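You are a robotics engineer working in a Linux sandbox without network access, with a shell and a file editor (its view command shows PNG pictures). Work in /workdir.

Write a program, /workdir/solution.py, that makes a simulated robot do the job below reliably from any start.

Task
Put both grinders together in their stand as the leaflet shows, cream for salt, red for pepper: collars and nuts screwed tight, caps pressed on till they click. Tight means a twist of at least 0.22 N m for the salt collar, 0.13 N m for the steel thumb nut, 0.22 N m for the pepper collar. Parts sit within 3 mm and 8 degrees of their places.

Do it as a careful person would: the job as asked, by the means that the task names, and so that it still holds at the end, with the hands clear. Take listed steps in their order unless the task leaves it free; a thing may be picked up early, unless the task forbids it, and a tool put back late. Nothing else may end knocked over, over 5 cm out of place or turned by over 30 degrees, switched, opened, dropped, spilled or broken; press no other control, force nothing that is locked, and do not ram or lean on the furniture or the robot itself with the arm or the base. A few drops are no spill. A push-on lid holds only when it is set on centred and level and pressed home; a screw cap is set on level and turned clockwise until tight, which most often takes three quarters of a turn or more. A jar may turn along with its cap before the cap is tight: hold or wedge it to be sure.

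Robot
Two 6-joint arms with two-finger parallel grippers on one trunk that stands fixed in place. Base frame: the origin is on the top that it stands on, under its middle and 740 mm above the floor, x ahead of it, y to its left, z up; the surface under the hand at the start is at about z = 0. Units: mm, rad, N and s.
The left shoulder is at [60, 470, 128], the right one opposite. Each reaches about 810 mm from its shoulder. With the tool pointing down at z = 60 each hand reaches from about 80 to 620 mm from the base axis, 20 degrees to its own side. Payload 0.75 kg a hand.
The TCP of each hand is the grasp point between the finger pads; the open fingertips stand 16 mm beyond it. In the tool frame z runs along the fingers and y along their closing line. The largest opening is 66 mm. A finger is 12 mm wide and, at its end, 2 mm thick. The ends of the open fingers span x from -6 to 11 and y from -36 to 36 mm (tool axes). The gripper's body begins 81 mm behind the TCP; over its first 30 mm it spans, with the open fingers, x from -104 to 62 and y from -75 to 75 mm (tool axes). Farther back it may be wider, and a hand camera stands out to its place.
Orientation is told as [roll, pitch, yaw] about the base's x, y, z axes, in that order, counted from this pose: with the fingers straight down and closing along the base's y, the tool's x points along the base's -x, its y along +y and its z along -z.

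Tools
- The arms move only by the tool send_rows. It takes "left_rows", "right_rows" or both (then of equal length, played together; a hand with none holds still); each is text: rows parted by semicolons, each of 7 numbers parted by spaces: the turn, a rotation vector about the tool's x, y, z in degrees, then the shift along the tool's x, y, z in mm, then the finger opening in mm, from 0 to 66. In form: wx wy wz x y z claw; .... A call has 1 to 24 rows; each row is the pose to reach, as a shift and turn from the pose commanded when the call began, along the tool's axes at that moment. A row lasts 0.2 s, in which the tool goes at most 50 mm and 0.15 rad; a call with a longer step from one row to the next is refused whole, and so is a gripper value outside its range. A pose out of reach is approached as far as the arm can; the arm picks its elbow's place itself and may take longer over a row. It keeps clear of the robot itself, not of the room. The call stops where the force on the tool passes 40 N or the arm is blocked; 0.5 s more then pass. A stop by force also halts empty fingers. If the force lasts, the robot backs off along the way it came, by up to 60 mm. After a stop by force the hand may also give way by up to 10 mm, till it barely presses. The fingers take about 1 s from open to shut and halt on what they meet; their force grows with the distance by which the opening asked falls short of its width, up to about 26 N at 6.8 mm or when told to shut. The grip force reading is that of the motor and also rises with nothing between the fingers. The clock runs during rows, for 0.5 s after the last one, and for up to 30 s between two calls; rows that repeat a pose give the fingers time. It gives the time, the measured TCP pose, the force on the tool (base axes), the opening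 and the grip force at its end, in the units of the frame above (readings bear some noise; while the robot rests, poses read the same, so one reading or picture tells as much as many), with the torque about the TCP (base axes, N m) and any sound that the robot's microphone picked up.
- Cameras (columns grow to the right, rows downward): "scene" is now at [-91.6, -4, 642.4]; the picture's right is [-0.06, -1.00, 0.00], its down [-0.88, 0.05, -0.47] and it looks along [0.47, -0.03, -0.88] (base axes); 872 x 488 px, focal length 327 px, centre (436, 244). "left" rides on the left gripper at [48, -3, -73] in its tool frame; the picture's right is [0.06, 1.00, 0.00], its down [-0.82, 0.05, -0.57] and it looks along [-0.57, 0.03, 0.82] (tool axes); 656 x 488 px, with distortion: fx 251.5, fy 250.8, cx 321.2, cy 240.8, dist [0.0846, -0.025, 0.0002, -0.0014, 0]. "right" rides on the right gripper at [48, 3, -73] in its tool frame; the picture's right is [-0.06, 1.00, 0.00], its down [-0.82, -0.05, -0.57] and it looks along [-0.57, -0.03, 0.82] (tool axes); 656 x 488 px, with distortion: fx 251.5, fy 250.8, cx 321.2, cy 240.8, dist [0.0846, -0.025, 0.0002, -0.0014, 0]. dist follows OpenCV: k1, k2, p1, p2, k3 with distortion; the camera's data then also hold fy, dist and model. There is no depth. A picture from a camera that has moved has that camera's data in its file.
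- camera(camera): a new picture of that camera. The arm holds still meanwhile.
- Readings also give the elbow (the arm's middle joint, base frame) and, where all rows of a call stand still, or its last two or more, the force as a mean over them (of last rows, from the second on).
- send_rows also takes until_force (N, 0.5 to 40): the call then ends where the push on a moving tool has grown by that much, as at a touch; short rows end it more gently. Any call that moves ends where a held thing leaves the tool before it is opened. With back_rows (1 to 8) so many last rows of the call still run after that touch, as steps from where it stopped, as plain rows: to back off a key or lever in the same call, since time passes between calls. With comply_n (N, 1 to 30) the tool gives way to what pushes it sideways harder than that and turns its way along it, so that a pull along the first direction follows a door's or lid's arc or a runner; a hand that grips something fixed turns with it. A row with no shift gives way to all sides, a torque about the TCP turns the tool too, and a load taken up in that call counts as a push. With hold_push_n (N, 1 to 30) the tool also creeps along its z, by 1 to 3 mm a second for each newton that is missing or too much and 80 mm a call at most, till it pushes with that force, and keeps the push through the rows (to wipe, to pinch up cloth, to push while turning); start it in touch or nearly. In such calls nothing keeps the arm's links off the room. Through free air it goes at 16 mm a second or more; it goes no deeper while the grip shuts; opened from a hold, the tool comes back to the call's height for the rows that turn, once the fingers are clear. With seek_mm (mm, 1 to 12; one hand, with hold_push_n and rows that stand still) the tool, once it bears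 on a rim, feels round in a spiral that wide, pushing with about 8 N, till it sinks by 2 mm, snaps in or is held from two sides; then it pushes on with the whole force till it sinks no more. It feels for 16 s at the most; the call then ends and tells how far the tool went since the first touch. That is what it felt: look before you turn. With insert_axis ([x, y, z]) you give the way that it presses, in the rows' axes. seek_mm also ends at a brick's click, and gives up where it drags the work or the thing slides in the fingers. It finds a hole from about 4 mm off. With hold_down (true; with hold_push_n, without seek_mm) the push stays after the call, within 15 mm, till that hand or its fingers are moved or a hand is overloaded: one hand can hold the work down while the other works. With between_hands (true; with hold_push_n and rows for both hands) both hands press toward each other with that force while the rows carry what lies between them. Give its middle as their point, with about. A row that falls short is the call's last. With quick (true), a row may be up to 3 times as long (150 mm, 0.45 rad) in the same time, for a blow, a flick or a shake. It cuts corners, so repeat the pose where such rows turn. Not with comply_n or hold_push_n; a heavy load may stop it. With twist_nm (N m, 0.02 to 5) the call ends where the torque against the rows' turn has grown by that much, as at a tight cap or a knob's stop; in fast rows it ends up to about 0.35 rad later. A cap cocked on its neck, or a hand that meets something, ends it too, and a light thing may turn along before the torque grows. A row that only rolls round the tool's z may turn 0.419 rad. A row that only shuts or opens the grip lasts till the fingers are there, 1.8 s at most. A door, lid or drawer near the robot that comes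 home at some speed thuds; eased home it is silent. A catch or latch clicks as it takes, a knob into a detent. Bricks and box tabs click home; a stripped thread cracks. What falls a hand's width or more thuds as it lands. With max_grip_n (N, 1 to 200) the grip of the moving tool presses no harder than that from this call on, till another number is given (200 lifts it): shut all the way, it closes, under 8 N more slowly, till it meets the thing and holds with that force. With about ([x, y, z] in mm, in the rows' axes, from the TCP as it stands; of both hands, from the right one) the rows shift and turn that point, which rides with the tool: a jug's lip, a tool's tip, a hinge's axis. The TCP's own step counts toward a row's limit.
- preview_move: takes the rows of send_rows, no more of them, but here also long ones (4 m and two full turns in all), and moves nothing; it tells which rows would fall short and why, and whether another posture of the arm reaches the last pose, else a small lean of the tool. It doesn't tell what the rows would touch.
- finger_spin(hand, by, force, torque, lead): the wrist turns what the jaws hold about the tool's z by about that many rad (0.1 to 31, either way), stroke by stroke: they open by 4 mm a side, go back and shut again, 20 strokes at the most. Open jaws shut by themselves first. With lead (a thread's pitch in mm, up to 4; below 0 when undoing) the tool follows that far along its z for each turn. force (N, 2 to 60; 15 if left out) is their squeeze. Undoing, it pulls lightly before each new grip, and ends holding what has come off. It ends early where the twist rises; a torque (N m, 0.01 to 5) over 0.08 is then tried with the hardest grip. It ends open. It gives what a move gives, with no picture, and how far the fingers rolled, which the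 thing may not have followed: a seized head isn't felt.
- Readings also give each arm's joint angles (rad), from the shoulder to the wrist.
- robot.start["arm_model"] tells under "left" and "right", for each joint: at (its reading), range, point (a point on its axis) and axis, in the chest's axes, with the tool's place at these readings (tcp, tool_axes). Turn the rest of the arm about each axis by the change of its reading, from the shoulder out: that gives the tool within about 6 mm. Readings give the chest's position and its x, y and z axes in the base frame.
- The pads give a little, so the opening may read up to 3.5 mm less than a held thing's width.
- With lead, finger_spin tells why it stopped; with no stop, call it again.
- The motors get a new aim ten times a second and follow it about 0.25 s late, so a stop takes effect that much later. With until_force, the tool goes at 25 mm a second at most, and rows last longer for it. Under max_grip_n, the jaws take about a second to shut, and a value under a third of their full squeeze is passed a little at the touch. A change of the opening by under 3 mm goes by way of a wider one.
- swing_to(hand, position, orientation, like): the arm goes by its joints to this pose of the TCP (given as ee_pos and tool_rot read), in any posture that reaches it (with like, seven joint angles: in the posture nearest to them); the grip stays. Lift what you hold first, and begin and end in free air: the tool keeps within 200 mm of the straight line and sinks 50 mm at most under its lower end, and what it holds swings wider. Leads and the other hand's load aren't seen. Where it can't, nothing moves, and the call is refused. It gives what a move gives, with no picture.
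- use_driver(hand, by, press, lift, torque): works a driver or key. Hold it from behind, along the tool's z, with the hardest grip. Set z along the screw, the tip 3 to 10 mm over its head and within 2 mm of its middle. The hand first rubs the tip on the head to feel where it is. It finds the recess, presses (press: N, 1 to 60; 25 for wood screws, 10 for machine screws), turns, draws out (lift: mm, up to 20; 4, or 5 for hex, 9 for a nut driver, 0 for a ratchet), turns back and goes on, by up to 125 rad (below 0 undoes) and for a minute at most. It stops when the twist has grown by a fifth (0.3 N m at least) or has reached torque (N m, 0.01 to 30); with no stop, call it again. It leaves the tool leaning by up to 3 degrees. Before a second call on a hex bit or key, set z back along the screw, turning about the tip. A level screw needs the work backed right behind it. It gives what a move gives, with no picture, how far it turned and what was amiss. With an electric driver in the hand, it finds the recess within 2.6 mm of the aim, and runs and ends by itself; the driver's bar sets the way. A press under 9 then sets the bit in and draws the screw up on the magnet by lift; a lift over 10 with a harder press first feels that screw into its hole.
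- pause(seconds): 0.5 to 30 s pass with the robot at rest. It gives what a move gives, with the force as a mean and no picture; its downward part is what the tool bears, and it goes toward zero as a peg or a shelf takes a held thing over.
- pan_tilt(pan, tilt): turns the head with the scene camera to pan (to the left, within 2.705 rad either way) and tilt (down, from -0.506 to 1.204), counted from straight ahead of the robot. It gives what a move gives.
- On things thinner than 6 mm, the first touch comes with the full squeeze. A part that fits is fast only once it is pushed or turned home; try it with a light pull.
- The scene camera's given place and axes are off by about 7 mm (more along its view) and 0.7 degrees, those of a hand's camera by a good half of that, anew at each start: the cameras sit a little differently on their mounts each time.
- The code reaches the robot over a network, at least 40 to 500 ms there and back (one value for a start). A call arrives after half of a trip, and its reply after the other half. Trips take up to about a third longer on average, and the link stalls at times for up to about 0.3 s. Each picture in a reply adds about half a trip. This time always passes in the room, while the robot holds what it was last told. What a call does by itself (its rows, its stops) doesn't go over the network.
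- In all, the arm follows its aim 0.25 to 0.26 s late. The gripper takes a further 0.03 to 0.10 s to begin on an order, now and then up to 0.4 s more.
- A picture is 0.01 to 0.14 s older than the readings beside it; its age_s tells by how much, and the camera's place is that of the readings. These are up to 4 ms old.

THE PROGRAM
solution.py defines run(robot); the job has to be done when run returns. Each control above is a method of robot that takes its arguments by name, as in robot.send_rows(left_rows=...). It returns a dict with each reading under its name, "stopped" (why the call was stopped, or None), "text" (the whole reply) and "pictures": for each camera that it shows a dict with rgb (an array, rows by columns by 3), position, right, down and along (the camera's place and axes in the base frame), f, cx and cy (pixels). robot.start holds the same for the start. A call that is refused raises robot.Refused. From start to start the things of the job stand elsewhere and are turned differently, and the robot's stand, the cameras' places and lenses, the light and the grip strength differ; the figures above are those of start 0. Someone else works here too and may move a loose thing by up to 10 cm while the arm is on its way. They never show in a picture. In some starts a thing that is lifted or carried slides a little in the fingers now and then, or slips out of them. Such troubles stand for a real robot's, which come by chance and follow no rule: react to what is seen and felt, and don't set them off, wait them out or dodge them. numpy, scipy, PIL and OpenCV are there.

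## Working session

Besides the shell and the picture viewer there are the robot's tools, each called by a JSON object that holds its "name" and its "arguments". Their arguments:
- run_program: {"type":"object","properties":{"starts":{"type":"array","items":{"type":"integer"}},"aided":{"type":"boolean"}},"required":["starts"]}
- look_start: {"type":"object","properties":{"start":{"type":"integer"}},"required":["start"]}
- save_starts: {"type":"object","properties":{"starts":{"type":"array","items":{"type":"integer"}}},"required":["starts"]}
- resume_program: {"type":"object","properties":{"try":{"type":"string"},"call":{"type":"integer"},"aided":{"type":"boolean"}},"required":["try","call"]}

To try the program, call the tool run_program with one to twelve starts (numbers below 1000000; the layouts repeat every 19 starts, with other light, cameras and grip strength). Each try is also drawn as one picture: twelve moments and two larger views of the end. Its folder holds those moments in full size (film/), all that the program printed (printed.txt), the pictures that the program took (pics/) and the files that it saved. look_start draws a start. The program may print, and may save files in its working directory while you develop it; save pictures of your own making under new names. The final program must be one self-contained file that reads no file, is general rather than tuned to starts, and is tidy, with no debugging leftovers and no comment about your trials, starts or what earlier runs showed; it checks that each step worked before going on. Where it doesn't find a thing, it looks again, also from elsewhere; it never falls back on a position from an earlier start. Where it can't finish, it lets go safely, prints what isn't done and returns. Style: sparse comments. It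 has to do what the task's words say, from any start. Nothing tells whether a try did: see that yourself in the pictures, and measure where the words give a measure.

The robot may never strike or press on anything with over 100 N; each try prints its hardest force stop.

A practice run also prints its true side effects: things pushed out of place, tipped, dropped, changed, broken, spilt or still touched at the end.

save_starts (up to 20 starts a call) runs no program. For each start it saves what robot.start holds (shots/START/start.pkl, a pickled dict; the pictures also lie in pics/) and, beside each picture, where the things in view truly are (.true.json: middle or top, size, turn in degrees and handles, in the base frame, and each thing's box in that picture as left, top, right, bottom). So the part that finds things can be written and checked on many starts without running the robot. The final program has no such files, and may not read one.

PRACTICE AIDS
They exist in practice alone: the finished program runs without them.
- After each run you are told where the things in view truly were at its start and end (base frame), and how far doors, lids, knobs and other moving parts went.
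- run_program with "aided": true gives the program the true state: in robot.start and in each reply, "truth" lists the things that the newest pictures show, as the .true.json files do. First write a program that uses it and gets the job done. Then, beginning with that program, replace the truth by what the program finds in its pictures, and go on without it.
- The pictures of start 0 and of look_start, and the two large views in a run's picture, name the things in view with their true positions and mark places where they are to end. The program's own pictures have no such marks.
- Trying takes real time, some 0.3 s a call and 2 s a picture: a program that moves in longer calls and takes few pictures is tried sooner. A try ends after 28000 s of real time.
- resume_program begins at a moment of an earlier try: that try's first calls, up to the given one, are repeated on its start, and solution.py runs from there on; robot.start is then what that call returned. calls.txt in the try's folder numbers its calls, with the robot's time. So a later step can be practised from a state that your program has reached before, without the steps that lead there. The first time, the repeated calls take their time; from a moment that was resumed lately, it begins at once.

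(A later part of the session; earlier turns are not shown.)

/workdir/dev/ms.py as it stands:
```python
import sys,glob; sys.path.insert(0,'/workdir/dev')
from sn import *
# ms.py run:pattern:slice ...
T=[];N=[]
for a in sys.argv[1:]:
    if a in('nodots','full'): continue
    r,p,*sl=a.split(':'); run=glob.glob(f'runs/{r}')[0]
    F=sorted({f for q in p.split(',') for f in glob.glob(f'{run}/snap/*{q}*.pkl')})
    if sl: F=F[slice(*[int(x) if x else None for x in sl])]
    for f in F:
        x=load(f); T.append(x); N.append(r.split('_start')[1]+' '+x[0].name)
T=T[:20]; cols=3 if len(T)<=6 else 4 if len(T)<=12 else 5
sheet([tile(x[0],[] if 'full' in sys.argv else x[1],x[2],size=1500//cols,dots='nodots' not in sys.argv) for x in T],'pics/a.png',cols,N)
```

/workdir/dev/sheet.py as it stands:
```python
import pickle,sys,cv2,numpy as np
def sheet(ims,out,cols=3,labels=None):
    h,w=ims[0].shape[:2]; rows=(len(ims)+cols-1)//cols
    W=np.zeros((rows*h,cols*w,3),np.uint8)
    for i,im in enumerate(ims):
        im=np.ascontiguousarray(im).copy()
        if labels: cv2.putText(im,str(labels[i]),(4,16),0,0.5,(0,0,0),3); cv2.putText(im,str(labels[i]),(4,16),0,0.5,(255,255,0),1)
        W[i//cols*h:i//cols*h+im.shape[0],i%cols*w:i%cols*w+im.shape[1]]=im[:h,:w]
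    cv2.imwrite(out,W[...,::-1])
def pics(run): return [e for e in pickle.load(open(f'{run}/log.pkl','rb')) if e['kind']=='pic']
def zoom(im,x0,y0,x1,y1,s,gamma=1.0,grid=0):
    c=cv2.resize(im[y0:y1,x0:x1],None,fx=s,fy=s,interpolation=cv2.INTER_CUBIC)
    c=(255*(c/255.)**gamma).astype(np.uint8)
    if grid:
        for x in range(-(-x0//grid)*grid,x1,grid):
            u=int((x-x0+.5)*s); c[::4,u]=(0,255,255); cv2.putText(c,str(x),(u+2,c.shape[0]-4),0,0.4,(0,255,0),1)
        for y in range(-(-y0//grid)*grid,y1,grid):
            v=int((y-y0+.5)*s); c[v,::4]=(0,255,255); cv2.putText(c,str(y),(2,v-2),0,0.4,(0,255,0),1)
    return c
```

```bash
cd /workdir; ls runs/017_start0; grep -v "  go" runs/017_start0/notes.txt | cut -c1-220 | head -330
```

```text
calls.txt
ck_112.0_saltjar.pkl
ck_148.7_saltseal.pkl
ck_169.5_saltcollardown.pkl
ck_316.5_saltcollar.pkl
ck_349.8_saltspring.pkl
ck_377.4_saltring.pkl
ck_406.8_saltcone.pkl
ck_449.2_salthead.pkl
ck_513.4_saltwasher.pkl
ck_543.8_saltnutdown.pkl
ck_80.7_survey.pkl
film
film.png
notes.txt
pics
printed.txt
snap
solution.py
trace.txt
2 mount [-2.6 -3.5 -0.6 -0.0  0.0 -0.0] 1.00
5 mount [-4.9  1.0  2.0  0.0  0.0 -0.0] 0.93
53 calibration 30 6 [1.3 1.0 0.8 0.7 0.7 0.6 0.4 0.2] [-0.2 -0.6 -0.1  1.0  1.1 -0.0]
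53 calibration 30 6 [1.5 0.8 0.7 0.6 0.5 0.5 0.3 0.2] [-0.5 -0.0  0.2  1.2  1.4 -1.9]
53 jar [242.7 329.9   2.8] 0.40
53 spring [ 61.1 165.4   6.2] 0.56
53 cone [ 96.4 205.8   3.8] 0.84
53 washer [ 58.8 244.7  12.3] 0.60
53 nut [ 56.6 322.0   4.0] 0.76
53 jar [ 244.3 -348.5    4.0] 0.51
53 spring [  62.8 -189.2    9.7] 0.58
53 cone [  98.3 -228.0    4.2] 0.86
53 washer [  61.1 -267.0   11.7] 0.59
53 nut [  59.6 -344.8    4.6] 0.68
81 CK survey
83 pick salt jar [242.7 329.9   4.0] [-1.7 -2.1 -0.5] 0.46 yaw -0.00 lean 0.00
88 gripped 51.20 miss [-0.6 -0.4  0.1] seen [-0.0 -0.6 -0.5] in hand [ 1.9 -0.0 61.5] 0.65
92 inspect far 51.20 in hand [ 1.5  0.0 61.4] ax[0.2 0.1] 0.56 target [0.4 0.3 0.2] 0.51
95 inspect near 51.20 in hand [ 1.7 -0.0 61.4] ax[0.1 0.2] 0.59 target [-1.1  0.7 -0.0] 0.28
95    off [ 0.9 -0.8  0.0] 21.49 probe 0
96    off [-2.4  0.9  0.0] 21.16 probe 0
97    off [-0.4  1.4  0.0] 20.80 probe 0
99    foot [ 0.4 -0.5 16.3] for 13 F 1.60
100    foot [-0.4  0.9  8.1] for 9 F 1.50
102    foot [ 0.1  0.1 -0.1] for 0 F 2.00
103    foot [ 0.2 -0.6 -0.5] for -3 F 5.80
104    foot [ 0.2 -0.9 -0.6] for -6 F 14.30
104 peck jar [ 0.2 -0.9 -0.6] rest 0
109 measure salt jar [ 0.9 -1.0 -5.4] ax[-0.1  0.3] 0.44 group 0.35 [ 0.8 -0.8 -5.6] seat 0
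112 CK saltjar
112 preview [145.5 328.6  24.2] -0.00 row 2 (row 2: the arm would meet the robot's body; short by 28.0 mm and 0.0 rad; no clear posture reaches the last pose from here; it does with the tool turned by [0.192, 0
112 preview [145.5 328.2  24.2] -0.26 row 2 (row 2: the arm would meet the robot's body; short by 19.0 mm and 0.0 rad; no clear posture reaches the last pose from here; it does with the tool turned by [0.07, 0.
112 preview [145.5 329.0  24.2] 0.26 row 2 (row 2: the arm would meet the robot's body; short by 28.0 mm and 0.0 rad; no clear posture reaches the last pose from here; it does with the tool turned by [0.14, 0.
116 pick salt seal [146.0 324.6  11.0] [ 0.2  0.4 -0.1] 0.93 yaw -0.52 lean 0.00
122 gripped 46.40 miss [-0.6  1.1 -1.1] seen [ 0.8 -0.0 -0.3] in hand [ 1.0  0.0 17.1] 0.85
125 inspect far 46.40 in hand [ 1.1  0.0 17.0] ax[-0.0 -0.5] 0.72 target [ 0.6 -1.2 -0.2] 0.57
129 inspect near 46.40 in hand [ 1.2  0.0 16.9] ax[ 0.2 -0.6] 0.67 target [-0.0  0.2 -0.1] 0.44
129    off [ 1.3 -1.5  0.0] 84.18 probe 0
130    off [-0.8  0.6  0.0] 82.88 probe 0
131    off [-0.9  1.2  0.0] 81.50 probe 0
133    foot [ 0.9 -2.4 78.3] for 74 F 6.20
133 peck seal [ 0.9 -2.4 78.3] rest 62
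134 inspect near 46.40 in hand [ 1.2  0.0 16.9] ax[-0.1 -0.6] 0.69 target [-0.1  0.0 -0.2] 0.47
134    off [ 2.4 -1.5  0.0] 81.13 probe 0
136    off [-0.1  0.2  0.0] 80.63 probe 0
137    foot [-0.6  2.4 77.6] for 74 F 4.10
138    foot [-1.4  2.0 69.5] for 70 F 0.80
139    foot [ 0.3  0.1 62.4] for 62 F 2.20
140    foot [ 0.1 -0.3 62.3] for 59 F 6.00
141    foot [ 0.1 -0.3 62.3] for 56 F 11.50
141 peck seal [ 0.1 -0.3 62.3] rest 62
146 measure salt seal [ 0.6 -0.4 62.5] ax[-0.7 -0.2] 0.73 group 0.54 [ 0.0 -0.8  1.6] seat 62
149 CK saltseal
151 pick salt collar [243.0 249.6   4.0] [-0.2 -0.0  0.5] 0.70 yaw -0.26 lean 0.00
157 gripped 49.80 miss [-0.8 -0.6 -1.0] seen [ 0.0 -1.1  0.9] in hand [ 0.1  0.0 16.5] 0.65
161 inspect far 49.80 in hand [ 0.1 -0.1 16.5] ax[0.6 0.1] 0.61 target [ 0.1  0.1 -0.0] 0.65
164 inspect near 49.80 in hand [ 0.1 -0.0 16.5] ax[0.6 0.0] 0.61 target [1.3 1.3 0.0] 0.37
164    off [-0.4 -0.8  0.0] 84.08 probe 0
165    off [-0.2 -0.1  0.0] 83.70 probe 0
166    foot [-1.5  0.9 77.6] for 75 F 2.60
168    foot [-1.8  0.3 72.8] for 71 F 4.70
168    foot [-1.5 -0.5 72.2] for 68.80 F 5.00
170    foot [-1.2 -1.2 71.7] for 65.80 F 16.30
170 peck collar [-1.2 -1.2 71.7] rest 72.50
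170 CK saltcollardown
171   bear [-0.6 -0.8  3.7] for [ 0.0  0.0 10.2] [176.5  46.0  83.3]
172   bear [-0.9  0.3  9.5] for [ 0.0  0.0 10.2] [176.4  46.1  83.1]
176 turn 1.43 [-1.3 -0.3 70.6] F [-0.3 -0.6  9.7] T [15.0 -7.0  3.0] 49.80 True
181 measure salt collar [ 0.1 -0.1 72.1] ax[-0.1  0.1] 0.63 group 0.61 [-0.8 -1.6  0.0] seat 66
185 regrip 49.20 [-0.5 -0.8 22.3]
186   bear [ 0.4 -1.8 10.3] for [ 0.0  0.0 10.2] [175.7  45.4  89.0]
188   bear [-0.5  2.3  7.0] for [ 0.0  0.0 10.2] [175.8  45.4  89.0]
195 turn 4.32 [-0.9  1.2 70.2] F [-0.4 -0.2  7.2] T [ 14.0 -20.0   9.0] 49.20 True
199 measure salt collar [ 0.1 -0.1 70.3] ax[-0.3 -0.1] 0.64 group 0.60 [-0.8  0.8 -3.2] seat 66
204 regrip 50.00 [-0.3  0.4 20.3]
205   bear [-0.6 -0.5  5.2] for [ 0.0  0.0 10.2] [175.3  45.2  85.5]
206   bear [0.0 3.0 8.7] for [ 0.0  0.0 10.2] [175.1  45.0  85.3]
213 turn 7.21 [ 0.3  1.3 68.4] F [-0.5 -0.2  7.6] T [12.0 10.0  3.0] 50.00 True
218 measure salt collar [ 0.1 -0.2 68.4] ax[-0.2  0.1] 0.62 group 0.58 [ 0.0  0.0 -3.2] seat 66
220 regrip 49.20 [-0.3  0.7 20.7]
221   bear [-0.8  0.3  5.5] for [ 0.0  0.0 10.2] [176.1  44.8  83.9]
222   bear [ 0.5 -0.6 12.8] for [ 0.0  0.0 10.2] [175.9  45.1  83.7]
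230 STOP stopped in row 21 (left hand): the torque grew by the amount asked; the commanded pose is  F [-1.1  1.2 -1.0] T [-4.0  1.0 -3.0]
231 turn 9.61 [ 0.1  2.1 66.7] F [-0.9  0.8 -0.5] T [ 0.0  2.0 -3.0] 49.20 False
235 measure salt collar [ 0.0 -0.1 66.8] ax[-0.1  0.0] 0.61 group 0.59 [ 0.0  0.8 -2.4] seat 66
239 regrip 49.80 [ 0.7  0.3 21.6]
241   bear [-0.7  0.2 11.6] for [ 0.0  0.0 17.0] [175.7  46.3  83.3]
242   bear [-1.1  0.2 15.3] for [ 0.0  0.0 17.0] [175.8  46.4  83.2]
243   bear [-0.2  0.1 16.3] for [ 0.0  0.0 17.0] [175.7  46.4  83.2]
250 tighten 0.56 [-0.8  1.3 66.3] F [-0.6  1.7 15.2] T [-2.0 -4.0 23.0] 49.80 True
254 measure salt collar [ 0.1 -0.0 66.7] ax[-0.2 -0.4] 0.61 group 0.56 [ 0.0  1.6 -1.6] seat 66
258 regrip 49.80 [ 0.9 -0.2 19.8]
259   bear [0.8 2.5 8.6] for [ 0.0  0.0 20.0] [175.2  47.8  81.2]
260   bear [ 0.6  0.3 15.2] for [ 0.0  0.0 20.0] [175.2  48.1  81.1]
262   bear [ 0.9 -1.9 16.9] for [ 0.0  0.0 20.0] [175.2  48.3  80.8]
263   bear [-0.3  0.5 17.0] for [ 0.0  0.0 20.0] [175.5  48.8  79.3]
271 tighten 0.57 [ 1.4  3.0 59.0] F [ 1.1  0.6 13.2] T [-23.0 -21.0  23.0] 49.80 True
275 measure salt collar [ 0.0 -0.0 66.9] ax[-0.2 -0.2] 0.64 group 0.61 [ 0.8  1.6 -0.8] seat 66
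279 regrip 49.80 [-1.1  0.3 21.8]
280   bear [-1.1  1.1  5.4] for [ 0.0  0.0 20.0] [175.9  47.2  83.4]
281   bear [ 0.6 -1.3 15.5] for [ 0.0  0.0 20.0] [175.3  47.5  82.4]
282   bear [-0.2 -0.7 15.8] for [ 0.0  0.0 20.0] [175.2  47.7  80.9]
284   bear [ 1.5 -2.9 16.4] for [ 0.0  0.0 20.0] [175.5  47.6  79.3]
291 tighten 0.58 [-1.8  1.0 61.7] F [ 0.2 -1.3 17.7] T [-6.0  0.0 25.0] 49.60 True
295 measure salt collar [ 0.0  0.0 66.6] ax[-0.2 -0.3] 0.62 group 0.61 [-0.8  0.8 -0.8] seat 66
299 regrip 49.60 [ 0.7  0.0 20.5]
301   bear [-0.1  1.6 10.1] for [ 0.0  0.0 23.0] [175.6  49.4  82.0]
302   bear [ 0.5 -0.5 17.6] for [ 0.0  0.0 23.0] [175.6  49.6  81.9]
303   bear [-0.2 -1.6 18.7] for [ 0.0  0.0 23.0] [175.5  50.0  81.5]
304   bear [ 0.1 -1.3 20.5] for [ 0.0  0.0 23.0] [175.4  50.1  81.4]
306 STOP stopped in row 4 (left hand): the torque grew by the amount asked; the commanded pose is n F [ 0.0 -0.5  2.2] T [ 8.0  6.0 -4.0]
307 tighten 0.02 [-0.0  0.4 65.0] F [-1.1  4.0  1.3] T [12.0  0.0  1.0] 49.60 False
312 measure salt collar [-0.2 -0.3 67.1] ax[0.3 0.7] 0.67 group 0.66 [0.0 1.6 0.8] seat 66
316 CK saltcollar
319 pick salt spring [ 61.1 165.4   4.0] [-0.4 -0.9  0.2] 0.63 yaw -0.00 lean 0.00
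324 gripped 10.40 miss [0.3 0.1 0.3] seen [0.0 0.0 0.0] in hand [ 2.4 -0.0 19.0] 0
328 inspect far 10.40 in hand [ 2.4 -0.0 19.0] ax[0.1 0.1] 0 target [0.0 0.1 0.2] 0.68
330 inspect near 10.40 in hand [ 2.4 -0.0 19.0] ax[0.1 0.1] 0 target [0.2 0.3 0.2] 0.71
330    off [ 1.2 -1.0  0.0] 132.63 probe 0
332    off [-1.0  0.8  0.0] 130.27 probe 0
333    off [0.5 0.6 0.0] 129.17 probe 0
335    foot [  0.7  -1.5 125.5] for 122 F 3.30
336    foot [  0.5  -1.3 115.7] for 118 F 1.10
339    foot [ 0.2 -0.3 82.7] for 82.50 F 3.20
340    foot [ 0.2 -0.3 82.8] for 79.50 F 4.80
341    foot [ 0.3 -0.4 82.6] for 76.50 F 10.60
341 peck spring [ 0.3 -0.4 82.6] rest 82.50
346 measure salt spring [ 0.2 -0.3 82.0] ax[-0.4 -0.1] 0.51 group 0.67 [ 0.8 -0.8 -2.4] seat 82.50
350 CK saltspring
352 pick salt ring [135.3 166.9   4.0] [ 0.3 -0.1  0.0] 0.80 yaw -0.00 lean 0.00
356 gripped 28.20 miss [-0.8  0.4  0.1] seen [-0.1  0.3 -0.0] in hand [ 1.2 -0.0 22.6] 0.81
360 inspect far 28.20 in hand [ 1.2  0.0 22.6] ax[ 0.5 -0.0] 0.74 target [-0.1  0.1  0.4] 0.66
364 inspect near 28.20 in hand [ 1.4  0.0 22.4] ax[0.2 0.1] 0.66 target [ 0.2 -0.4  0.2] 0.71
364    off [ 0.3 -0.1  0.0] 93.72 probe 0
366    foot [-1.6  1.4 83.1] for 84 F 2.30
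367    foot [-1.2  0.9 82.8] for 80 F 5.30
368    foot [-0.7 -0.8 82.8] for 78.85 F 4.50
369    foot [-0.2 -1.5 82.3] for 75.85 F 13.20
369 peck ring [-0.2 -1.5 82.3] rest 82.50
374 measure salt ring [-0.2 -0.7 81.9] ax[ 1.9 -0.3] 0.63 group 0.50 [ 0.8 -0.8 -3.2] seat 82.50
377 CK saltring
380 pick salt cone [ 96.4 205.8   4.0] [ 0.1 -0.3  0.2] 0.84 yaw -0.00 lean 0.00
385 gripped 15.20 miss [ 0.8  0.1 -0.5] seen [-0.1 -1.0  0.3] in hand [ 3.1 -0.0 22.6] 0.71
389 inspect far 15.20 in hand [ 3.1 -0.1 22.5] ax[ 0.1 -0.0] 0.58 target [-0.3  0.3  0.3] 0.57
392 inspect near 15.20 in hand [ 3.8  0.1 21.5] ax[-0.5  0.3] 0.56 target [ 0.1 -0.1  0.2] 0.61
392    off [ 0.6 -0.2  0.0] 133.27 probe 0
394    foot [ -0.9  -0.2 118.4] for 122 F 0.00
395    foot [ -1.1  -0.1 117.2] for 118 F -0.80
397    foot [-0.6 -0.0 93.9] for 91.51 F 0.90
398    foot [ 0.1 -1.0 93.4] for 88.51 F 9.00
398 peck cone [ 0.1 -1.0 93.4] rest 92.50
403 measure salt cone [-0.0 -0.2 92.6] ax[ 1.5 -0.4] 0.67 group 0.58 [ 0.8 -0.8  0.0] seat 92.50
407 CK saltcone
409 pick salt head [245.1 171.6   4.0] [ 12.0 -15.1  -0.0] -0.04 yaw -0.00 lean 0.00
414 find head [(np.float64(0.71), array([226.0, 260.8,   4.5])), (np.float64(0.28), array([360.1,  44.1,  10.2])), (np.float64(0.18), array([199.1,  98.6,  11.1])), (np.float64(0.13), array([263.6, 150.7,  -1.1]))]
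418 pick salt head [226.0 260.8   4.5] [ 0.2 -0.0 -0.5] 0.77 yaw 0.00 lean 0.00
423 gripped 49.60 miss [-0.2 -0.5  0.4] seen [-0.1 -1.0 -0.3] in hand [ 2.0  0.0 31.7] 0.74
427 inspect far 49.60 in hand [ 2.0  0.1 31.9] ax[-0.5  0.0] 0.62 target [0.1 0.2 0.4] 0.64
430 inspect near 49.60 in hand [ 1.8  0.0 32.0] ax[-0.3  0.0] 0.65 target [ 0.0 -0.0  0.0] 0.71
430    off [ 0.8 -1.1  0.0] 131.07 probe 0
432    off [-1.1  0.4  0.0] 129.47 probe 0
433    off [-0.9 -0.6  0.0] 128.27 probe 0
435    foot [  1.2   0.3 124.1] for 122 F 0.90
436    foot [  1.1   0.5 117.7] for 118 F 0.60
439    foot [-0.1 -0.4 82.2] for 83 F 2.60
440    foot [ 0.0 -0.2 82.1] for 80 F 3.00
441    foot [ 0.3 -0.6 81.9] for 77 F 14.40
441 peck head [ 0.3 -0.6 81.9] rest 83
446 measure salt head [-0.2  0.0 82.9] ax[0.5 0.0] 0.64 group 0.57 [ 0.0 -0.8  0.0] seat 83
449 CK salthead
452 pick salt washer [ 58.8 244.7  11.0] [-0.3  0.1 -0.0] 0.74 yaw 0.00 lean 0.00
456 gripped 15.80 miss [ 0.3 -1.0  0.5] seen [-0.2 -1.5 -0.2] in hand [ 2.5 -0.0 16.8] 0.64
460 inspect far 15.80 in hand [ 3.0 -0.1 19.1] ax[-0.4  0.2] 0.45 target [0.2 0.1 0.1] 0.57
463 inspect near 15.80 in hand [ 3.1 -0.2 19.2] ax[-0.7  0.2] 0.35 target [-0.1 -0.0  0.1] 0.56
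463    off [ 0.8 -1.2  0.0] 131.47 probe 0
464    off [-0.5  1.7  0.0] 129.23 probe 0
466    off [-0.8 -0.2  0.0] 128.12 probe 0
468    foot [  0.3  -0.4 123.7] for 122 F 1.50
468    foot [  0.2  -0.5 123.5] for 118 F 8.30
468 peck washer [  0.2  -0.5 123.5] rest 114
470 inspect near 15.80 in hand [ 3.4 -0.2 18.4] ax[-0.8  0.2] 0.38 target [0.0 0.2 0.1] 0.54
470    off [ 0.5 -0.8  0.0] 126.59 probe 0
471    off [-0.4  0.9  0.0] 127.89 probe 0
472    off [0.5 0.5 0.0] 127.57 probe 0
474    foot [ -0.3  -0.5 123.7] for 120.53 F 8.20
474 peck washer [ -0.3  -0.5 123.7] rest 114
475 inspect near 15.80 in hand [ 3.7 -0.4 17.6] ax[-0.8  0.2] 0.36 target [-0.1 -0.2  0.0] 0.55
475    off [ 0.8 -0.2  0.0] 126.68 probe 0
476    off [0.0 1.3 0.0] 127.60 probe 0
478    off [-0.5 -0.7  0.0] 127.50 probe 0
480    foot [  1.1   0.9 125.4] for 120.72 F 6.50
480 peck washer [  1.1   0.9 125.4] rest 114
480 inspect near 15.80 in hand [ 3.3 -0.2 16.3] ax[-0.3  0.3] 0.42 target [-0.3  0.0  0.1] 0.56
480    off [1.2 1.2 0.0] 129.42 probe 1
482    off [-0.6  1.1  0.0] 130.00 probe 1
483    off [-0.3 -0.1  0.0] 130.29 probe 1
484    foot [ -1.3  -0.4 125.5] for 122 F 3.00
485    foot [ -1.2  -0.8 125.3] for 118 F 13.50
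485 peck washer [ -1.2  -0.8 125.3] rest 114
486 inspect near 15.80 in hand [ 3.2  0.1 16.3] ax[-0.5  0.4] 0.47 target [-0.7  0.2 -0.0] 0.60
486    off [ 1.3 -0.9 -0.0] 130.68 probe -1
488    off [-0.5  0.9 -0.0] 130.58 probe -1
489    off [ 0.5  1.2 -0.0] 130.77 probe -1
491    foot [  1.8  -2.5 126.8] for 122 F 6.40
491 peck washer [  1.8  -2.5 126.8] rest 114
492 inspect near 15.80 in hand [ 2.7  0.1 17.1] ax[-0.5  0.5] 0.47 target [ 0.1 -0.1 -0.1] 0.61
492    off [ 0.2 -1.1  0.0] 127.14 probe 0
494    off [-0.9  1.1  0.0] 126.93 probe 0
495    off [-0.0 -0.5  0.0] 127.30 probe 0
496    foot [  0.7  -0.6 124.7] for 122 F 3.50
497    foot [  0.9  -1.1 124.8] for 118 F 11.10
497 peck washer [  0.9  -1.1 124.8] rest 114
498 inspect near 15.80 in hand [ 3.2 -0.1 18.4] ax[-0.6  0.5] 0.42 target [ 0.0 -0.2 -0.1] 0.56
498    off [ 0.1 -0.9  0.0] 125.41 probe 1.50
499    off [-0.5 -0.3  0.0] 125.60 probe 1.50
500    foot [ -2.0  -0.3 123.7] for 121.78 F 2.70
501    foot [ -1.4  -0.3 118.0] for 117.78 F 1.30
502    foot [ -0.2  -0.3 112.7] for 113.97 F 2.40
503    foot [ -0.3   0.2 112.2] for 110.97 F 1.10
504    foot [  0.6  -1.3 112.1] for 107.97 F 7.40
504 peck washer [  0.6  -1.3 112.1] rest 114
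510 measure salt washer [ -0.3   0.1 113.8] ax[-2.8 -0.5] 0.67 group 0.59 [ 0.0 -0.8  0.0] seat 114
513 CK saltwasher
513 preview [ 55.1 326.0  20.0] 0.00 row 2 (row 2: the arm would meet the robot's body; short by 69.0 mm and 0.0 rad; no clear posture reaches the last pose from here)
513 preview [ 55.1 325.8  20.0] -0.26 row 2 (row 2: the arm would meet the robot's body; short by 68.0 mm and 0.0 rad; no clear posture reaches the last pose from here)
513 preview [ 55.1 326.1  20.0] 0.26 row 2 (row 2: the arm would meet the robot's body; short by 69.0 mm and 0.0 rad; no clear posture reaches the last pose from here)
513 preview [ 55.0 325.7  20.0] -0.52 row 2 (row 2: the arm would meet the robot's body; short by 57.0 mm and 0.0 rad; no clear posture reaches the last pose from here; it does with the tool turned by [0.262, 0
513 preview [ 55.0 326.2  20.0] 0.52 row 2 (row 2: the arm would meet the robot's body; short by 68.0 mm and 0.0 rad; no clear posture reaches the last pose from here)
513 preview [ 54.9 325.6  20.0] -0.79 row 2 (row 2: the arm would meet the robot's body; short by 33.0 mm and 0.0 rad; no clear posture reaches the last pose from here; it does with the tool turned by [0.262, 0
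513 preview [ 54.9 326.3  20.0] 0.79 row 2 (row 2: the arm would meet the robot's body; short by 59.0 mm and 0.0 rad; no clear posture reaches the last pose from here; it does with the tool turned by [0.524, 0
513 preview [ 54.8 325.5  20.0] -1.05 row 2 (row 2: the arm would meet the robot's body; short by 20.0 mm and 0.0 rad; no clear posture reaches the last pose from here; it does with the tool turned by [0.07, 0.
513 preview [ 54.8 326.4  20.0] 1.05 row 2 (row 2: the arm would meet the robot's body; short by 46.0 mm and 0.0 rad; no clear posture reaches the last pose from here; it does with the tool turned by [0.227, -
520 pick salt nut [ 56.6 322.0   4.0] [-0.2  0.6 -0.3] 0.68 yaw -1.31 lean 0.00
524 gripped 19.20 miss [0.5 0.4 0.1] seen [ 1.8  0.5 -0.2] in hand [ 0.8  0.1 19.2] 0.48
529 inspect far 19.20 in hand [ 0.4  0.2 19.6] ax[-0.2  1.2] 0.59 target [0.0 0.1 0.1] 0.58
532 inspect near 19.20 in hand [-0.3  0.3 20.7] ax[-1.3  1.6] 0.49 target [ 0.0 -0.2  0.1] 0.59
532    off [ 1.1 -0.5  0.0] 130.02 probe 0
534    off [-1.4  2.0  0.0] 128.24 probe 0
535    off [-1.2  1.5  0.0] 126.35 probe 0
537    foot [  1.1  -2.0 125.5] for 123 F 1.70
538    foot [  1.3  -2.2 125.0] for 119 F 10.00
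538 peck nut [  1.3  -2.2 125.0] rest 122.50
539 inspect near 19.20 in hand [ 0.2  0.1 19.8] ax[-1.8  2.4] 0.59 target [0.0 0.3 0.2] 0.57
539    off [1.1 0.2 0.0] 130.20 probe 0
540    off [-0.9 -0.1  0.0] 130.24 probe 0
541    off [-0.6  0.2  0.0] 130.53 probe 0
543    foot [ -0.6  -0.6 123.9] for 121.98 F 1.10
544    foot [ -0.3  -1.9 123.7] for 117.98 F 8.30
544 peck nut [ -0.3  -1.9 123.7] rest 122.50
544 CK saltnutdown
545   bear [ 0.5 -0.8  9.1] for [0.0 0.0 6.6] [176.7  45.8 138.3]
546   bear [ 0.4 -0.8  2.6] for [0.0 0.0 6.6] [176.4  46.2 138.3]
549 turn 1.44 [ -0.0   0.6 123.5] F [ 0.9  0.4 -0.6] T [ 1.0 -3.0 -1.0] 19.20 True
554 measure salt nut [ -0.7  -0.4 123.5] ax[2.6 1.9] 0.54 group 0.52 [-0.8  2.4  0.0] seat 118
557 regrip 19.80 [ 0.1 -0.4 18.9]
558   bear [ 0.4 -0.2  8.7] for [0.0 0.0 6.6] [176.7  49.7 137.3]
559   bear [-0.5 -1.3  3.5] for [0.0 0.0 6.6] [176.7  49.8 137.3]
565 turn 4.33 [ -0.1   0.7 123.4] F [-0.8 -0.2  1.4] T [-7.0  2.0 -3.0] 19.80 True
569 measure salt nut [ -0.6   0.1 123.7] ax[ 0.7 -0.7] 0.63 group 0.49 [0.0 0.0 0.8] seat 118
573 regrip 19.60 [ 0.1  0.9 20.9]
574   bear [-0.2  2.0  3.5] for [0.0 0.0 6.6] [177.4  51.6 139.7]
576   bear [-0.2 -2.0  7.7] for [0.0 0.0 6.6] [177.2  51.7 139.6]
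581 turn 7.22 [ -0.1   3.0 122.4] F [-0.4 -1.6  7.8] T [ 4.0 -4.0  2.0] 19.20 True
586 measure salt nut [ -0.6   0.1 123.6] ax[ 0.7 -0.3] 0.63 group 0.51 [-0.8  0.0  0.0] seat 118
588 regrip 19.80 [ 0.9 -0.8 19.6]
589   bear [-1.0  2.0  5.2] for [0.0 0.0 6.6] [176.2  51.2 138.1]
590   bear [-0.6  0.1  7.3] for [0.0 0.0 6.6] [176.1  51.3 138.1]
595 turn 10.12 [ -2.1   3.9 122.8] F [ 0.4 -1.9  7.9] T [-3.0 -7.0  8.0] 19.80 True
600 measure salt nut [ -0.6   0.3 122.9] ax[ 1.5 -0.2] 0.61 group 0.52 [-0.8  0.0  0.0] seat 118
602 regrip 19.60 [ 1.3 -0.9 19.6]
603   bear [-0.1  1.9  7.2] for [0.0 0.0 6.6] [175.7  51.7 137.4]
604   bear [0.2 1.3 7.1] for [0.0 0.0 6.6] [175.6  51.8 137.4]
610 turn 13.01 [ -1.8   4.3 122.4] F [-0.2 -0.5  7.0] T [-13.0  -6.0   5.0] 19.20 True
614 measure salt nut [ -0.3   0.3 122.6] ax[ 1.0 -0.5] 0.63 group 0.60 [0.0 0.0 0.0] seat 118
616 regrip 19.80 [ 1.7 -0.6 19.4]
617   bear [0.4 0.2 6.9] for [0.0 0.0 6.6] [175.6  52.1 137.0]
623 turn 15.91 [ -0.7   5.2 122.6] F [-0.2  1.5  3.5] T [-10.0 -10.0   6.0] 19.80 True
628 measure salt nut [ -0.7   0.0 121.5] ax[ 2.1 -0.9] 0.59 group 0.52 [ 0.0  0.8 -0.8] seat 118
631 regrip 19.80 [ 0.6 -0.2 19.1]
633   bear [-0.8  1.2  1.8] for [0.0 0.0 6.6] [175.7  51.7 135.5]
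634   bear [-0.5  0.9  6.2] for [0.0 0.0 6.6] [175.4  52.1 135.4]
639 turn 18.80 [ -0.9   2.7 120.8] F [-0.4 -1.2  6.7] T [ 0.0 -4.0  3.0] 19.60 True
644 measure salt nut [ -0.3   0.2 121.6] ax[1.1 0.1] 0.57 group 0.55 [ 0.0 -0.8  0.8] seat 118
648 regrip 19.40 [ 0.7 -0.7 19.6]
649   bear [-0.3  0.6  4.5] for [0.0 0.0 6.6] [175.5  51.9 136.2]
650   bear [0.0 0.8 6.8] for [0.0 0.0 6.6] [175.3  52.7 136.3]
655 turn 21.69 [ -1.3   4.0 120.9] F [-0.2 -1.8  8.7] T [ 6.0 -4.0  5.0] 19.20 True
660 measure salt nut [ -0.3   0.3 121.3] ax[ 0.8 -1.0] 0.63 group 0.58 [0.0 0.0 0.0] seat 118
662 regrip 19.80 [ 1.8 -0.5 19.5]
663   bear [0.6 1.2 4.9] for [0.0 0.0 6.6] [175.6  53.0 135.8]
664   bear [ 0.0 -0.9  8.1] for [0.0 0.0 6.6] [175.7  53.4 135.7]
670 turn 24.59 [ -0.7   6.0 121.1] F [ 0.5 -0.8  8.5] T [7.0 1.0 3.0] 19.80 True
674 measure salt nut [ -0.4   0.4 120.5] ax[ 1.6 -1.2] 0.64 group 0.58 [ 0.0  0.8 -0.8] seat 118
677 regrip 19.60 [ 0.6 -0.3 19.7]
678   bear [-0.6  2.5  4.2] for [0.0 0.0 6.6] [175.4  52.3 135.1]
680   bear [-0.5 -0.1  9.6] for [0.0 0.0 6.6] [175.4  53.3 135.0]
685 turn 27.48 [ -0.4   4.3 119.7] F [0.3 0.0 7.3] T [ 2.0 -3.0  7.0] 19.20 True
690 measure salt nut [ -0.6   0.2 119.7] ax[ 1.3 -1.5] 0.62 group 0.55 [ 0.0  0.8 -1.6] seat 118
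691 regrip 19.80 [ 1.4 -0.3 19.9]
692   bear [-0.8  2.2  4.9] for [0.0 0.0 6.6] [175.7  53.6 134.5]
694   bear [ 0.0 -0.7  9.6] for [0.0 0.0 6.6] [175.7  53.6 134.5]
699 turn 30.38 [ -1.4   5.1 119.0] F [ 1.4 -1.8  9.2] T [ 4.0 -5.0  3.0] 19.60 True
704 measure salt nut [ -0.3   0.4 119.7] ax[ 1.6 -1.5] 0.62 group 0.58 [0.0 0.0 0.0] seat 118
707 regrip 19.80 [ 0.0 -0.3 20.9]
709   bear [-0.3  0.6  6.1] for [0.0 0.0 6.6] [175.2  52.2 135.4]
714 turn 33.27 [ -0.8   2.5 118.7] F [-1.0  1.2  3.9] T [  1.0 -11.0   2.0] 19.60 True
719 measure salt nut [ -0.4   0.4 119.7] ax[ 2.0 -0.3] 0.60 group 0.54 [ 0.0 -0.8  1.6] seat 118
721 regrip 19.20 [ 0.2  0.4 19.8]
721 MISHAP the nut does not screw down
726 STOP stopped in row 18 (left hand): the force on the tool passed its limit at 45 N (the reading F [0.3 0.6 3.8] T [ 1.0 -7.0  1.0]
```

```bash
cd /workdir; grep -l "find stand" runs/0*/notes.txt; for f in $(grep -l "find stand" runs/01[67]*/notes.txt); do echo == $f; grep -v "  go" $f | grep -B4 -A3 "find stand" | cut -c1-200 | head -24; done; cat dev/sn.py
```

```text
runs/016_start5/notes.txt
runs/017_start3/notes.txt
== runs/016_start5/notes.txt
331 CK saltcollar
333 pick pepper collar [ 253.3 -277.8    4.0] [-0.2 -0.0  0.8] 0.74 yaw 0.26 lean 0.00
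339 gripped 49.70 miss [-0.2 -1.6 -0.6] seen [-0.3 -1.5  0.4] in hand [ 1.8  0.1 17.1] 0.41
344 inspect far 49.70 in hand [ 1.7 -0.2 16.2] ax[-0.0  0.7] 0.47 target [0.0 0.0 0.0] 0.00
350 find stand []
356 find stand []
356 MISHAP the stand cannot be found
364    foot [ 0.7 -0.9  3.0] for 2 F -0.20
365    foot [ 0.3 -1.1  1.5] for -1 F 18.00
365 set down [ 248.5 -356.5    5.5] [ 248.1 -355.4    4.0]
371 pick pepper collar [ 248.5 -356.5    4.0] [ 0.4 -2.5  0.8] 0.73 yaw -0.00 lean 0.00
378 gripped 49.70 miss [-0.1  0.5 -0.1] seen [-0.6 -1.4  1.0] in hand [ 2.2  0.0 16.8] 0.51
383 inspect far 49.70 in hand [ 1.9 -0.2 16.9] ax[ 0.6 -0.1] 0.46 target [0.0 0.0 0.0] 0.00
389 find stand []
395 find stand []
395 MISHAP the stand cannot be found
403    foot [-0.2  0.3  2.9] for 2 F 0.40
404    foot [-0.2  0.6  0.8] for -1 F 16.90
404 set down [ 247.9 -354.8    4.8] [ 248.1 -355.4    4.0]
409 pick pepper collar [ 247.9 -354.8    4.0] [ 0.4 -0.1  0.6] 0.73 yaw -0.00 lean 0.00
415 gripped 49.70 miss [ 0.8  0.1 -0.5] seen [-0.5 -0.0  1.0] in hand [ 2.6 -0.1 16.3] 0.51
420 inspect far 49.70 in hand [ 2.3 -0.1 16.4] ax[0.6 0.1] 0.47 target [0.0 0.0 0.0] 0.00
427 find stand []
432 find stand []
== runs/017_start3/notes.txt
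382 preview [ 63.8 320.1  20.0] 1.05 row 2 (row 2: the arm would meet the robot's body; short by 53.0 mm and 0.0 rad; no clear posture reaches the last pose from here; it does with the tool turned by 
386 pick salt nut [ 65.6 315.6   4.0] [-0.1  6.4 -0.2] 0.60 yaw -1.31 lean 0.00
390 gripped 19.50 miss [-0.5 -0.3  0.4] seen [0.1 0.4 0.3] in hand [ 0.3  0.0 18.8] 0.70
395 inspect far 19.50 in hand [ 0.5 -0.3 18.3] ax[-1.1 -0.4] 0.51 target [-7.4  7.7 -0.0] 0.22
402 find stand []
407 find stand []
411 MISHAP the stand cannot be found
415    foot [1.1 1.0 2.2] for 2 F -0.70
416    foot [ 1.0  0.3 -0.1] for -1 F 6.10
416 set down [257.6 167.6   3.9] [256.6 167.4   4.0]
420 pick salt nut [257.6 167.6   4.0] [ 0.2  1.4 -0.3] 0.68 yaw -0.00 lean 0.00
424 gripped 19.50 miss [-0.4  0.4 -0.6] seen [0.1 1.4 0.1] in hand [ 0.2 -0.0 18.6] 0.69
427 inspect far 19.50 in hand [ 0.5 -0.5 18.0] ax[-1.3 -0.4] 0.51 target [-7.7  8.0 -0.0] 0.22
434 find stand []
439 find stand []
443 MISHAP the stand cannot be found
447    foot [0.6 0.8 1.9] for 2 F -0.30
448    foot [0.7 0.6 0.2] for -1 F 10.90
448 set down [257.3 168.0   4.2] [256.6 167.4   4.0]
452 pick salt nut [257.3 168.0   4.0] [ 0.7  1.7 -0.2] 0.64 yaw -0.00 lean 0.00
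456 gripped 19.20 miss [ 0.8 -0.3 -1.0] seen [-0.2  0.6  0.2] in hand [ 1.1  0.0 18.2] 0.69
459 inspect far 19.20 in hand [ 1.2 -0.4 17.6] ax[-1.3 -0.7] 0.46 target [-7.7  7.9  0.0] 0.21
466 find stand []
import sys,glob,json,os; sys.path.insert(0,'/workdir/dev'); os.chdir('/workdir')
from tv import *
_C={}
def picture(run,given):
    if run not in _C: _C[run]=[(f,json.load(open(f))) for f in sorted(glob.glob(run+'/pics/*.json')) if 'true' not in f]
    f,j=min(_C[run],key=lambda x:norm(np.array(x[1]['position'])-given[:3,3])+100*norm(np.array(x[1]['along'])-given[:3,2]))
    return dict(j,rgb=cv2.imread(f[:-5]+'.png')[...,::-1].copy())
def load(f):
    d=pickle.load(open(f,'rb')); p=picture(f.split('/snap/')[0],d['view']['given']); v=View(p); v.raw=p['rgb']; v.__dict__.update(d['view']); v.mask=cv2.imdecode(d['mask'],0); v.name=os.path.basename(f)[:-4]
    return v,[Body(*b) for b in d['bodies']],[Body(*b) for b in d['others']]
def tile(v,B,O=(),size=480,dots=True):
    uv=np.concatenate([v.project(v.outline([b],clip=False)[0]) for b in B]) if B else np.array([[150,0],[500,350]]); uv=np.clip(uv,0,[655,400])
    c=(uv.min(0)+uv.max(0))/2; w=max((uv.max(0)-uv.min(0)).max()*1.15+20,90); s=size/w
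    M=np.array([[-s,0,size/2+s*c[0]],[0,-s,size/2+s*c[1]]]); im=cv2.warpAffine(v.raw,M,(size,size),flags=cv2.INTER_CUBIC)
    im=(255*(im/255.)**.8).astype(np.uint8)
    for i,b in enumerate(B*dots):
        for u in v.project(v.outline([b],[o for o in list(B)+list(O) if o is not b],pitch=4)[0]): cv2.circle(im,tuple((M@[*u,1]).round().astype(int)),1,(0,255,0) if i==0 else (0,255,255),-1)
    return im
if __name__=='__main__':
    run=glob.glob(f'runs/{sys.argv[1]}*')[0]; F=sorted({f for p in sys.argv[2].split(',') for f in glob.glob(f'{run}/snap/*{p}*.pkl')})
    if len(sys.argv)>3: F=F[slice(*[int(x) if x else None for x in sys.argv[3].split(':')])]
    L=[load(f) for f in F[:20]]; cols=4 if len(L)<=12 else 5
    sheet([tile(*x,size=1600//cols,dots='nodots' not in sys.argv) for x in L],'pics/a.png',cols,[x[0].name for x in L]); print(len(F))
```

```bash
cd /workdir; cat runs/017_start0/printed.txt | head -40; ls runs/017_start0/pics | head; head -c 1500 runs/017_start0/calls.txt; ls shots; du -sh runs; df -h /workdir | tail -1
```

```text
the left arm was stopped
000_left.json
000_left.png
000_right.json
000_right.png
000_scene.json
000_scene.png
002_left.json
002_left.png
004_right.json
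004_right.png
1 2.4 s swing_to
2 2.7 s camera
3 4.6 s swing_to
4 4.9 s camera
5 8.9 s send_rows
6 9.2 s camera
7 11.4 s send_rows
8 11.7 s camera
9 15.1 s send_rows
10 15.4 s camera
11 18.2 s send_rows
12 18.5 s camera
13 21.1 s send_rows
14 21.4 s camera
15 24.0 s send_rows
16 24.2 s camera
17 26.9 s send_rows
18 27.1 s camera
19 29.9 s send_rows
20 31.5 s send_rows
21 31.8 s camera
22 34.0 s send_rows
23 34.3 s camera
24 37.8 s send_rows
25 38.0 s camera
26 40.8 s send_rows
27 41.1 s camera
28 43.7 s send_rows
29 44.0 s camera
30 46.6 s send_rows
31 46.9 s camera
32 49.5 s send_rows
33 49.8 s camera
34 52.7 s send_rows
35 80.7 s send_rows
36 81.0 s preview_move
37 82.8 s send_rows
38 83.1 s camera
39 84.9 s send_rows
40 85.9 s send_rows
41 87.7 s send_rows
42 87.9 s camera
43 91.8 s send_rows
44 92.1 s camera
45 93.7 s send_rows
46 94.7 s send_rows
47 95.0 s camera
48 96.2 s send_rows
49 97.2 s send_rows
50 98.2 s send_rows
51 99.2 s send_rows
52 100.1 s send_rows
53 101.5 s send_rows
54 102.7 s send_rows
55 103.7 s send_rows
56 104.7 s swing_to
57 105.9 s send_rows
58 107.3 s send_rows
59 108.8 s send_rows
60 109.1 s camera
61 112.0 s send_rows
62 112.4 s preview_move
63 112.7 s preview_move
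64 113.0 s preview_move
65 113.4 s preview_move
66 116.0 s send_rows
67 116.2 s camera
68 117.8 s send_rows
69 118.9 s send_rows
70 119.9 s send_rows
71 121.6 s send_rows
72 121.8 s camera
73 125.3 s send_rows
74 125.5 s camera
75 127.1 s send_rows
76 128.6 s send_rows
77 128.8 s camera
78 130.1 s s0
1
10
11
12
13
14
15
16
17
18
2
3
4
5
6
7
8
9
1.1G	runs
/dev/vda        252G  2.6G   79G   4% /
```

```bash
cd /workdir; ls runs/016_start5/snap | grep -i find; python3 dev/ms.py 016_start5:find_stand:0:4 017_start3:find_stand:0:2 full nodots; cat dev/tv.py | head -30
```

```text
0350.5_50_r_find_stand.pkl
0350.5_51_r_find_stand.pkl
0356.2_52_r_find_stand.pkl
0356.2_53_r_find_stand.pkl
0356.2_54_r_find_stand.pkl
0356.2_55_r_find_stand.pkl
0389.2_59_r_find_stand.pkl
0389.2_60_r_find_stand.pkl
0394.8_61_r_find_stand.pkl
0394.8_62_r_find_stand.pkl
0394.8_63_r_find_stand.pkl
0394.8_64_r_find_stand.pkl
0426.6_68_r_find_stand.pkl
0426.6_69_r_find_stand.pkl
0432.1_70_r_find_stand.pkl
0432.1_71_r_find_stand.pkl
0432.1_72_r_find_stand.pkl
0432.1_73_r_find_stand.pkl
import os; os.environ['OPENBLAS_NUM_THREADS']='1'
import sys,time,pickle; sys.path.insert(0,'dev'); sys.path.insert(0,'src')
from a_vision import *
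from sheet import *
np.set_printoptions(precision=2,suppress=True,linewidth=170)
def nom(h): t,R=MOUNTS[h]; return pose(t,Rotation.from_matrix(R).as_matrix())
def overlay(v,bodies,s=2,others=()):
    im=cv2.resize(v.image,None,fx=s,fy=s,interpolation=cv2.INTER_CUBIC)
    for b in bodies:
        for u in v.project(v.outline([b],[o for o in list(bodies)+list(others) if o is not b])[0]): cv2.circle(im,tuple(((u+.5)*s).astype(int)),1,(0,255,0),-1)
    return im
if __name__=='__main__':
  import geo
  for r in (9,1,17):
    P=pics(f'runs/005_start{r}'); B=geo.scene(r)
    for h,s in (('left',1),('right',-1)):
        E=[e for e in P if e['cam']==h]; t=time.time()
        m,q=find_mount(View(E[0]['pic']),nom(h),66); print(r,h,gap(m,nom(h))*[1,1,1,57,57,57],q,geo.MOUNT[r,h][:3],round(time.time()-t,2))
        for e in [e for e in E if e['tag']=='tray' and e['p'][2]>150 and e['p'][0]>170][:2]:
            v=View(e['pic']); v.mask_fingers(m,66); v.T=v.given@inverse(nom(h))@m; t=time.time(); out=[]
            for k in ('jar','collar','head','seal','cap','ring','well'):
                hue={'jar':'salt' if s>0 else 'pepper','seal':'orange','ring':'grey','well':'wood'}.get(k,'cream' if s>0 else 'red')
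                f=search([v],Body(k,hue),(0,-130 if s>0 else -450),(340,420 if s>0 else 100),[4])
                tr=[p for kk,p in B if kk==k]
                out.append(k+' '+' '.join(f'{sc:.2f}@{min(norm((b.at-p)[:2]) for p in tr):.0f}' for sc,b in f[:2]))
            print('   ',' | '.join(out),round(time.time()-t,1),round(v.grain,2))
```

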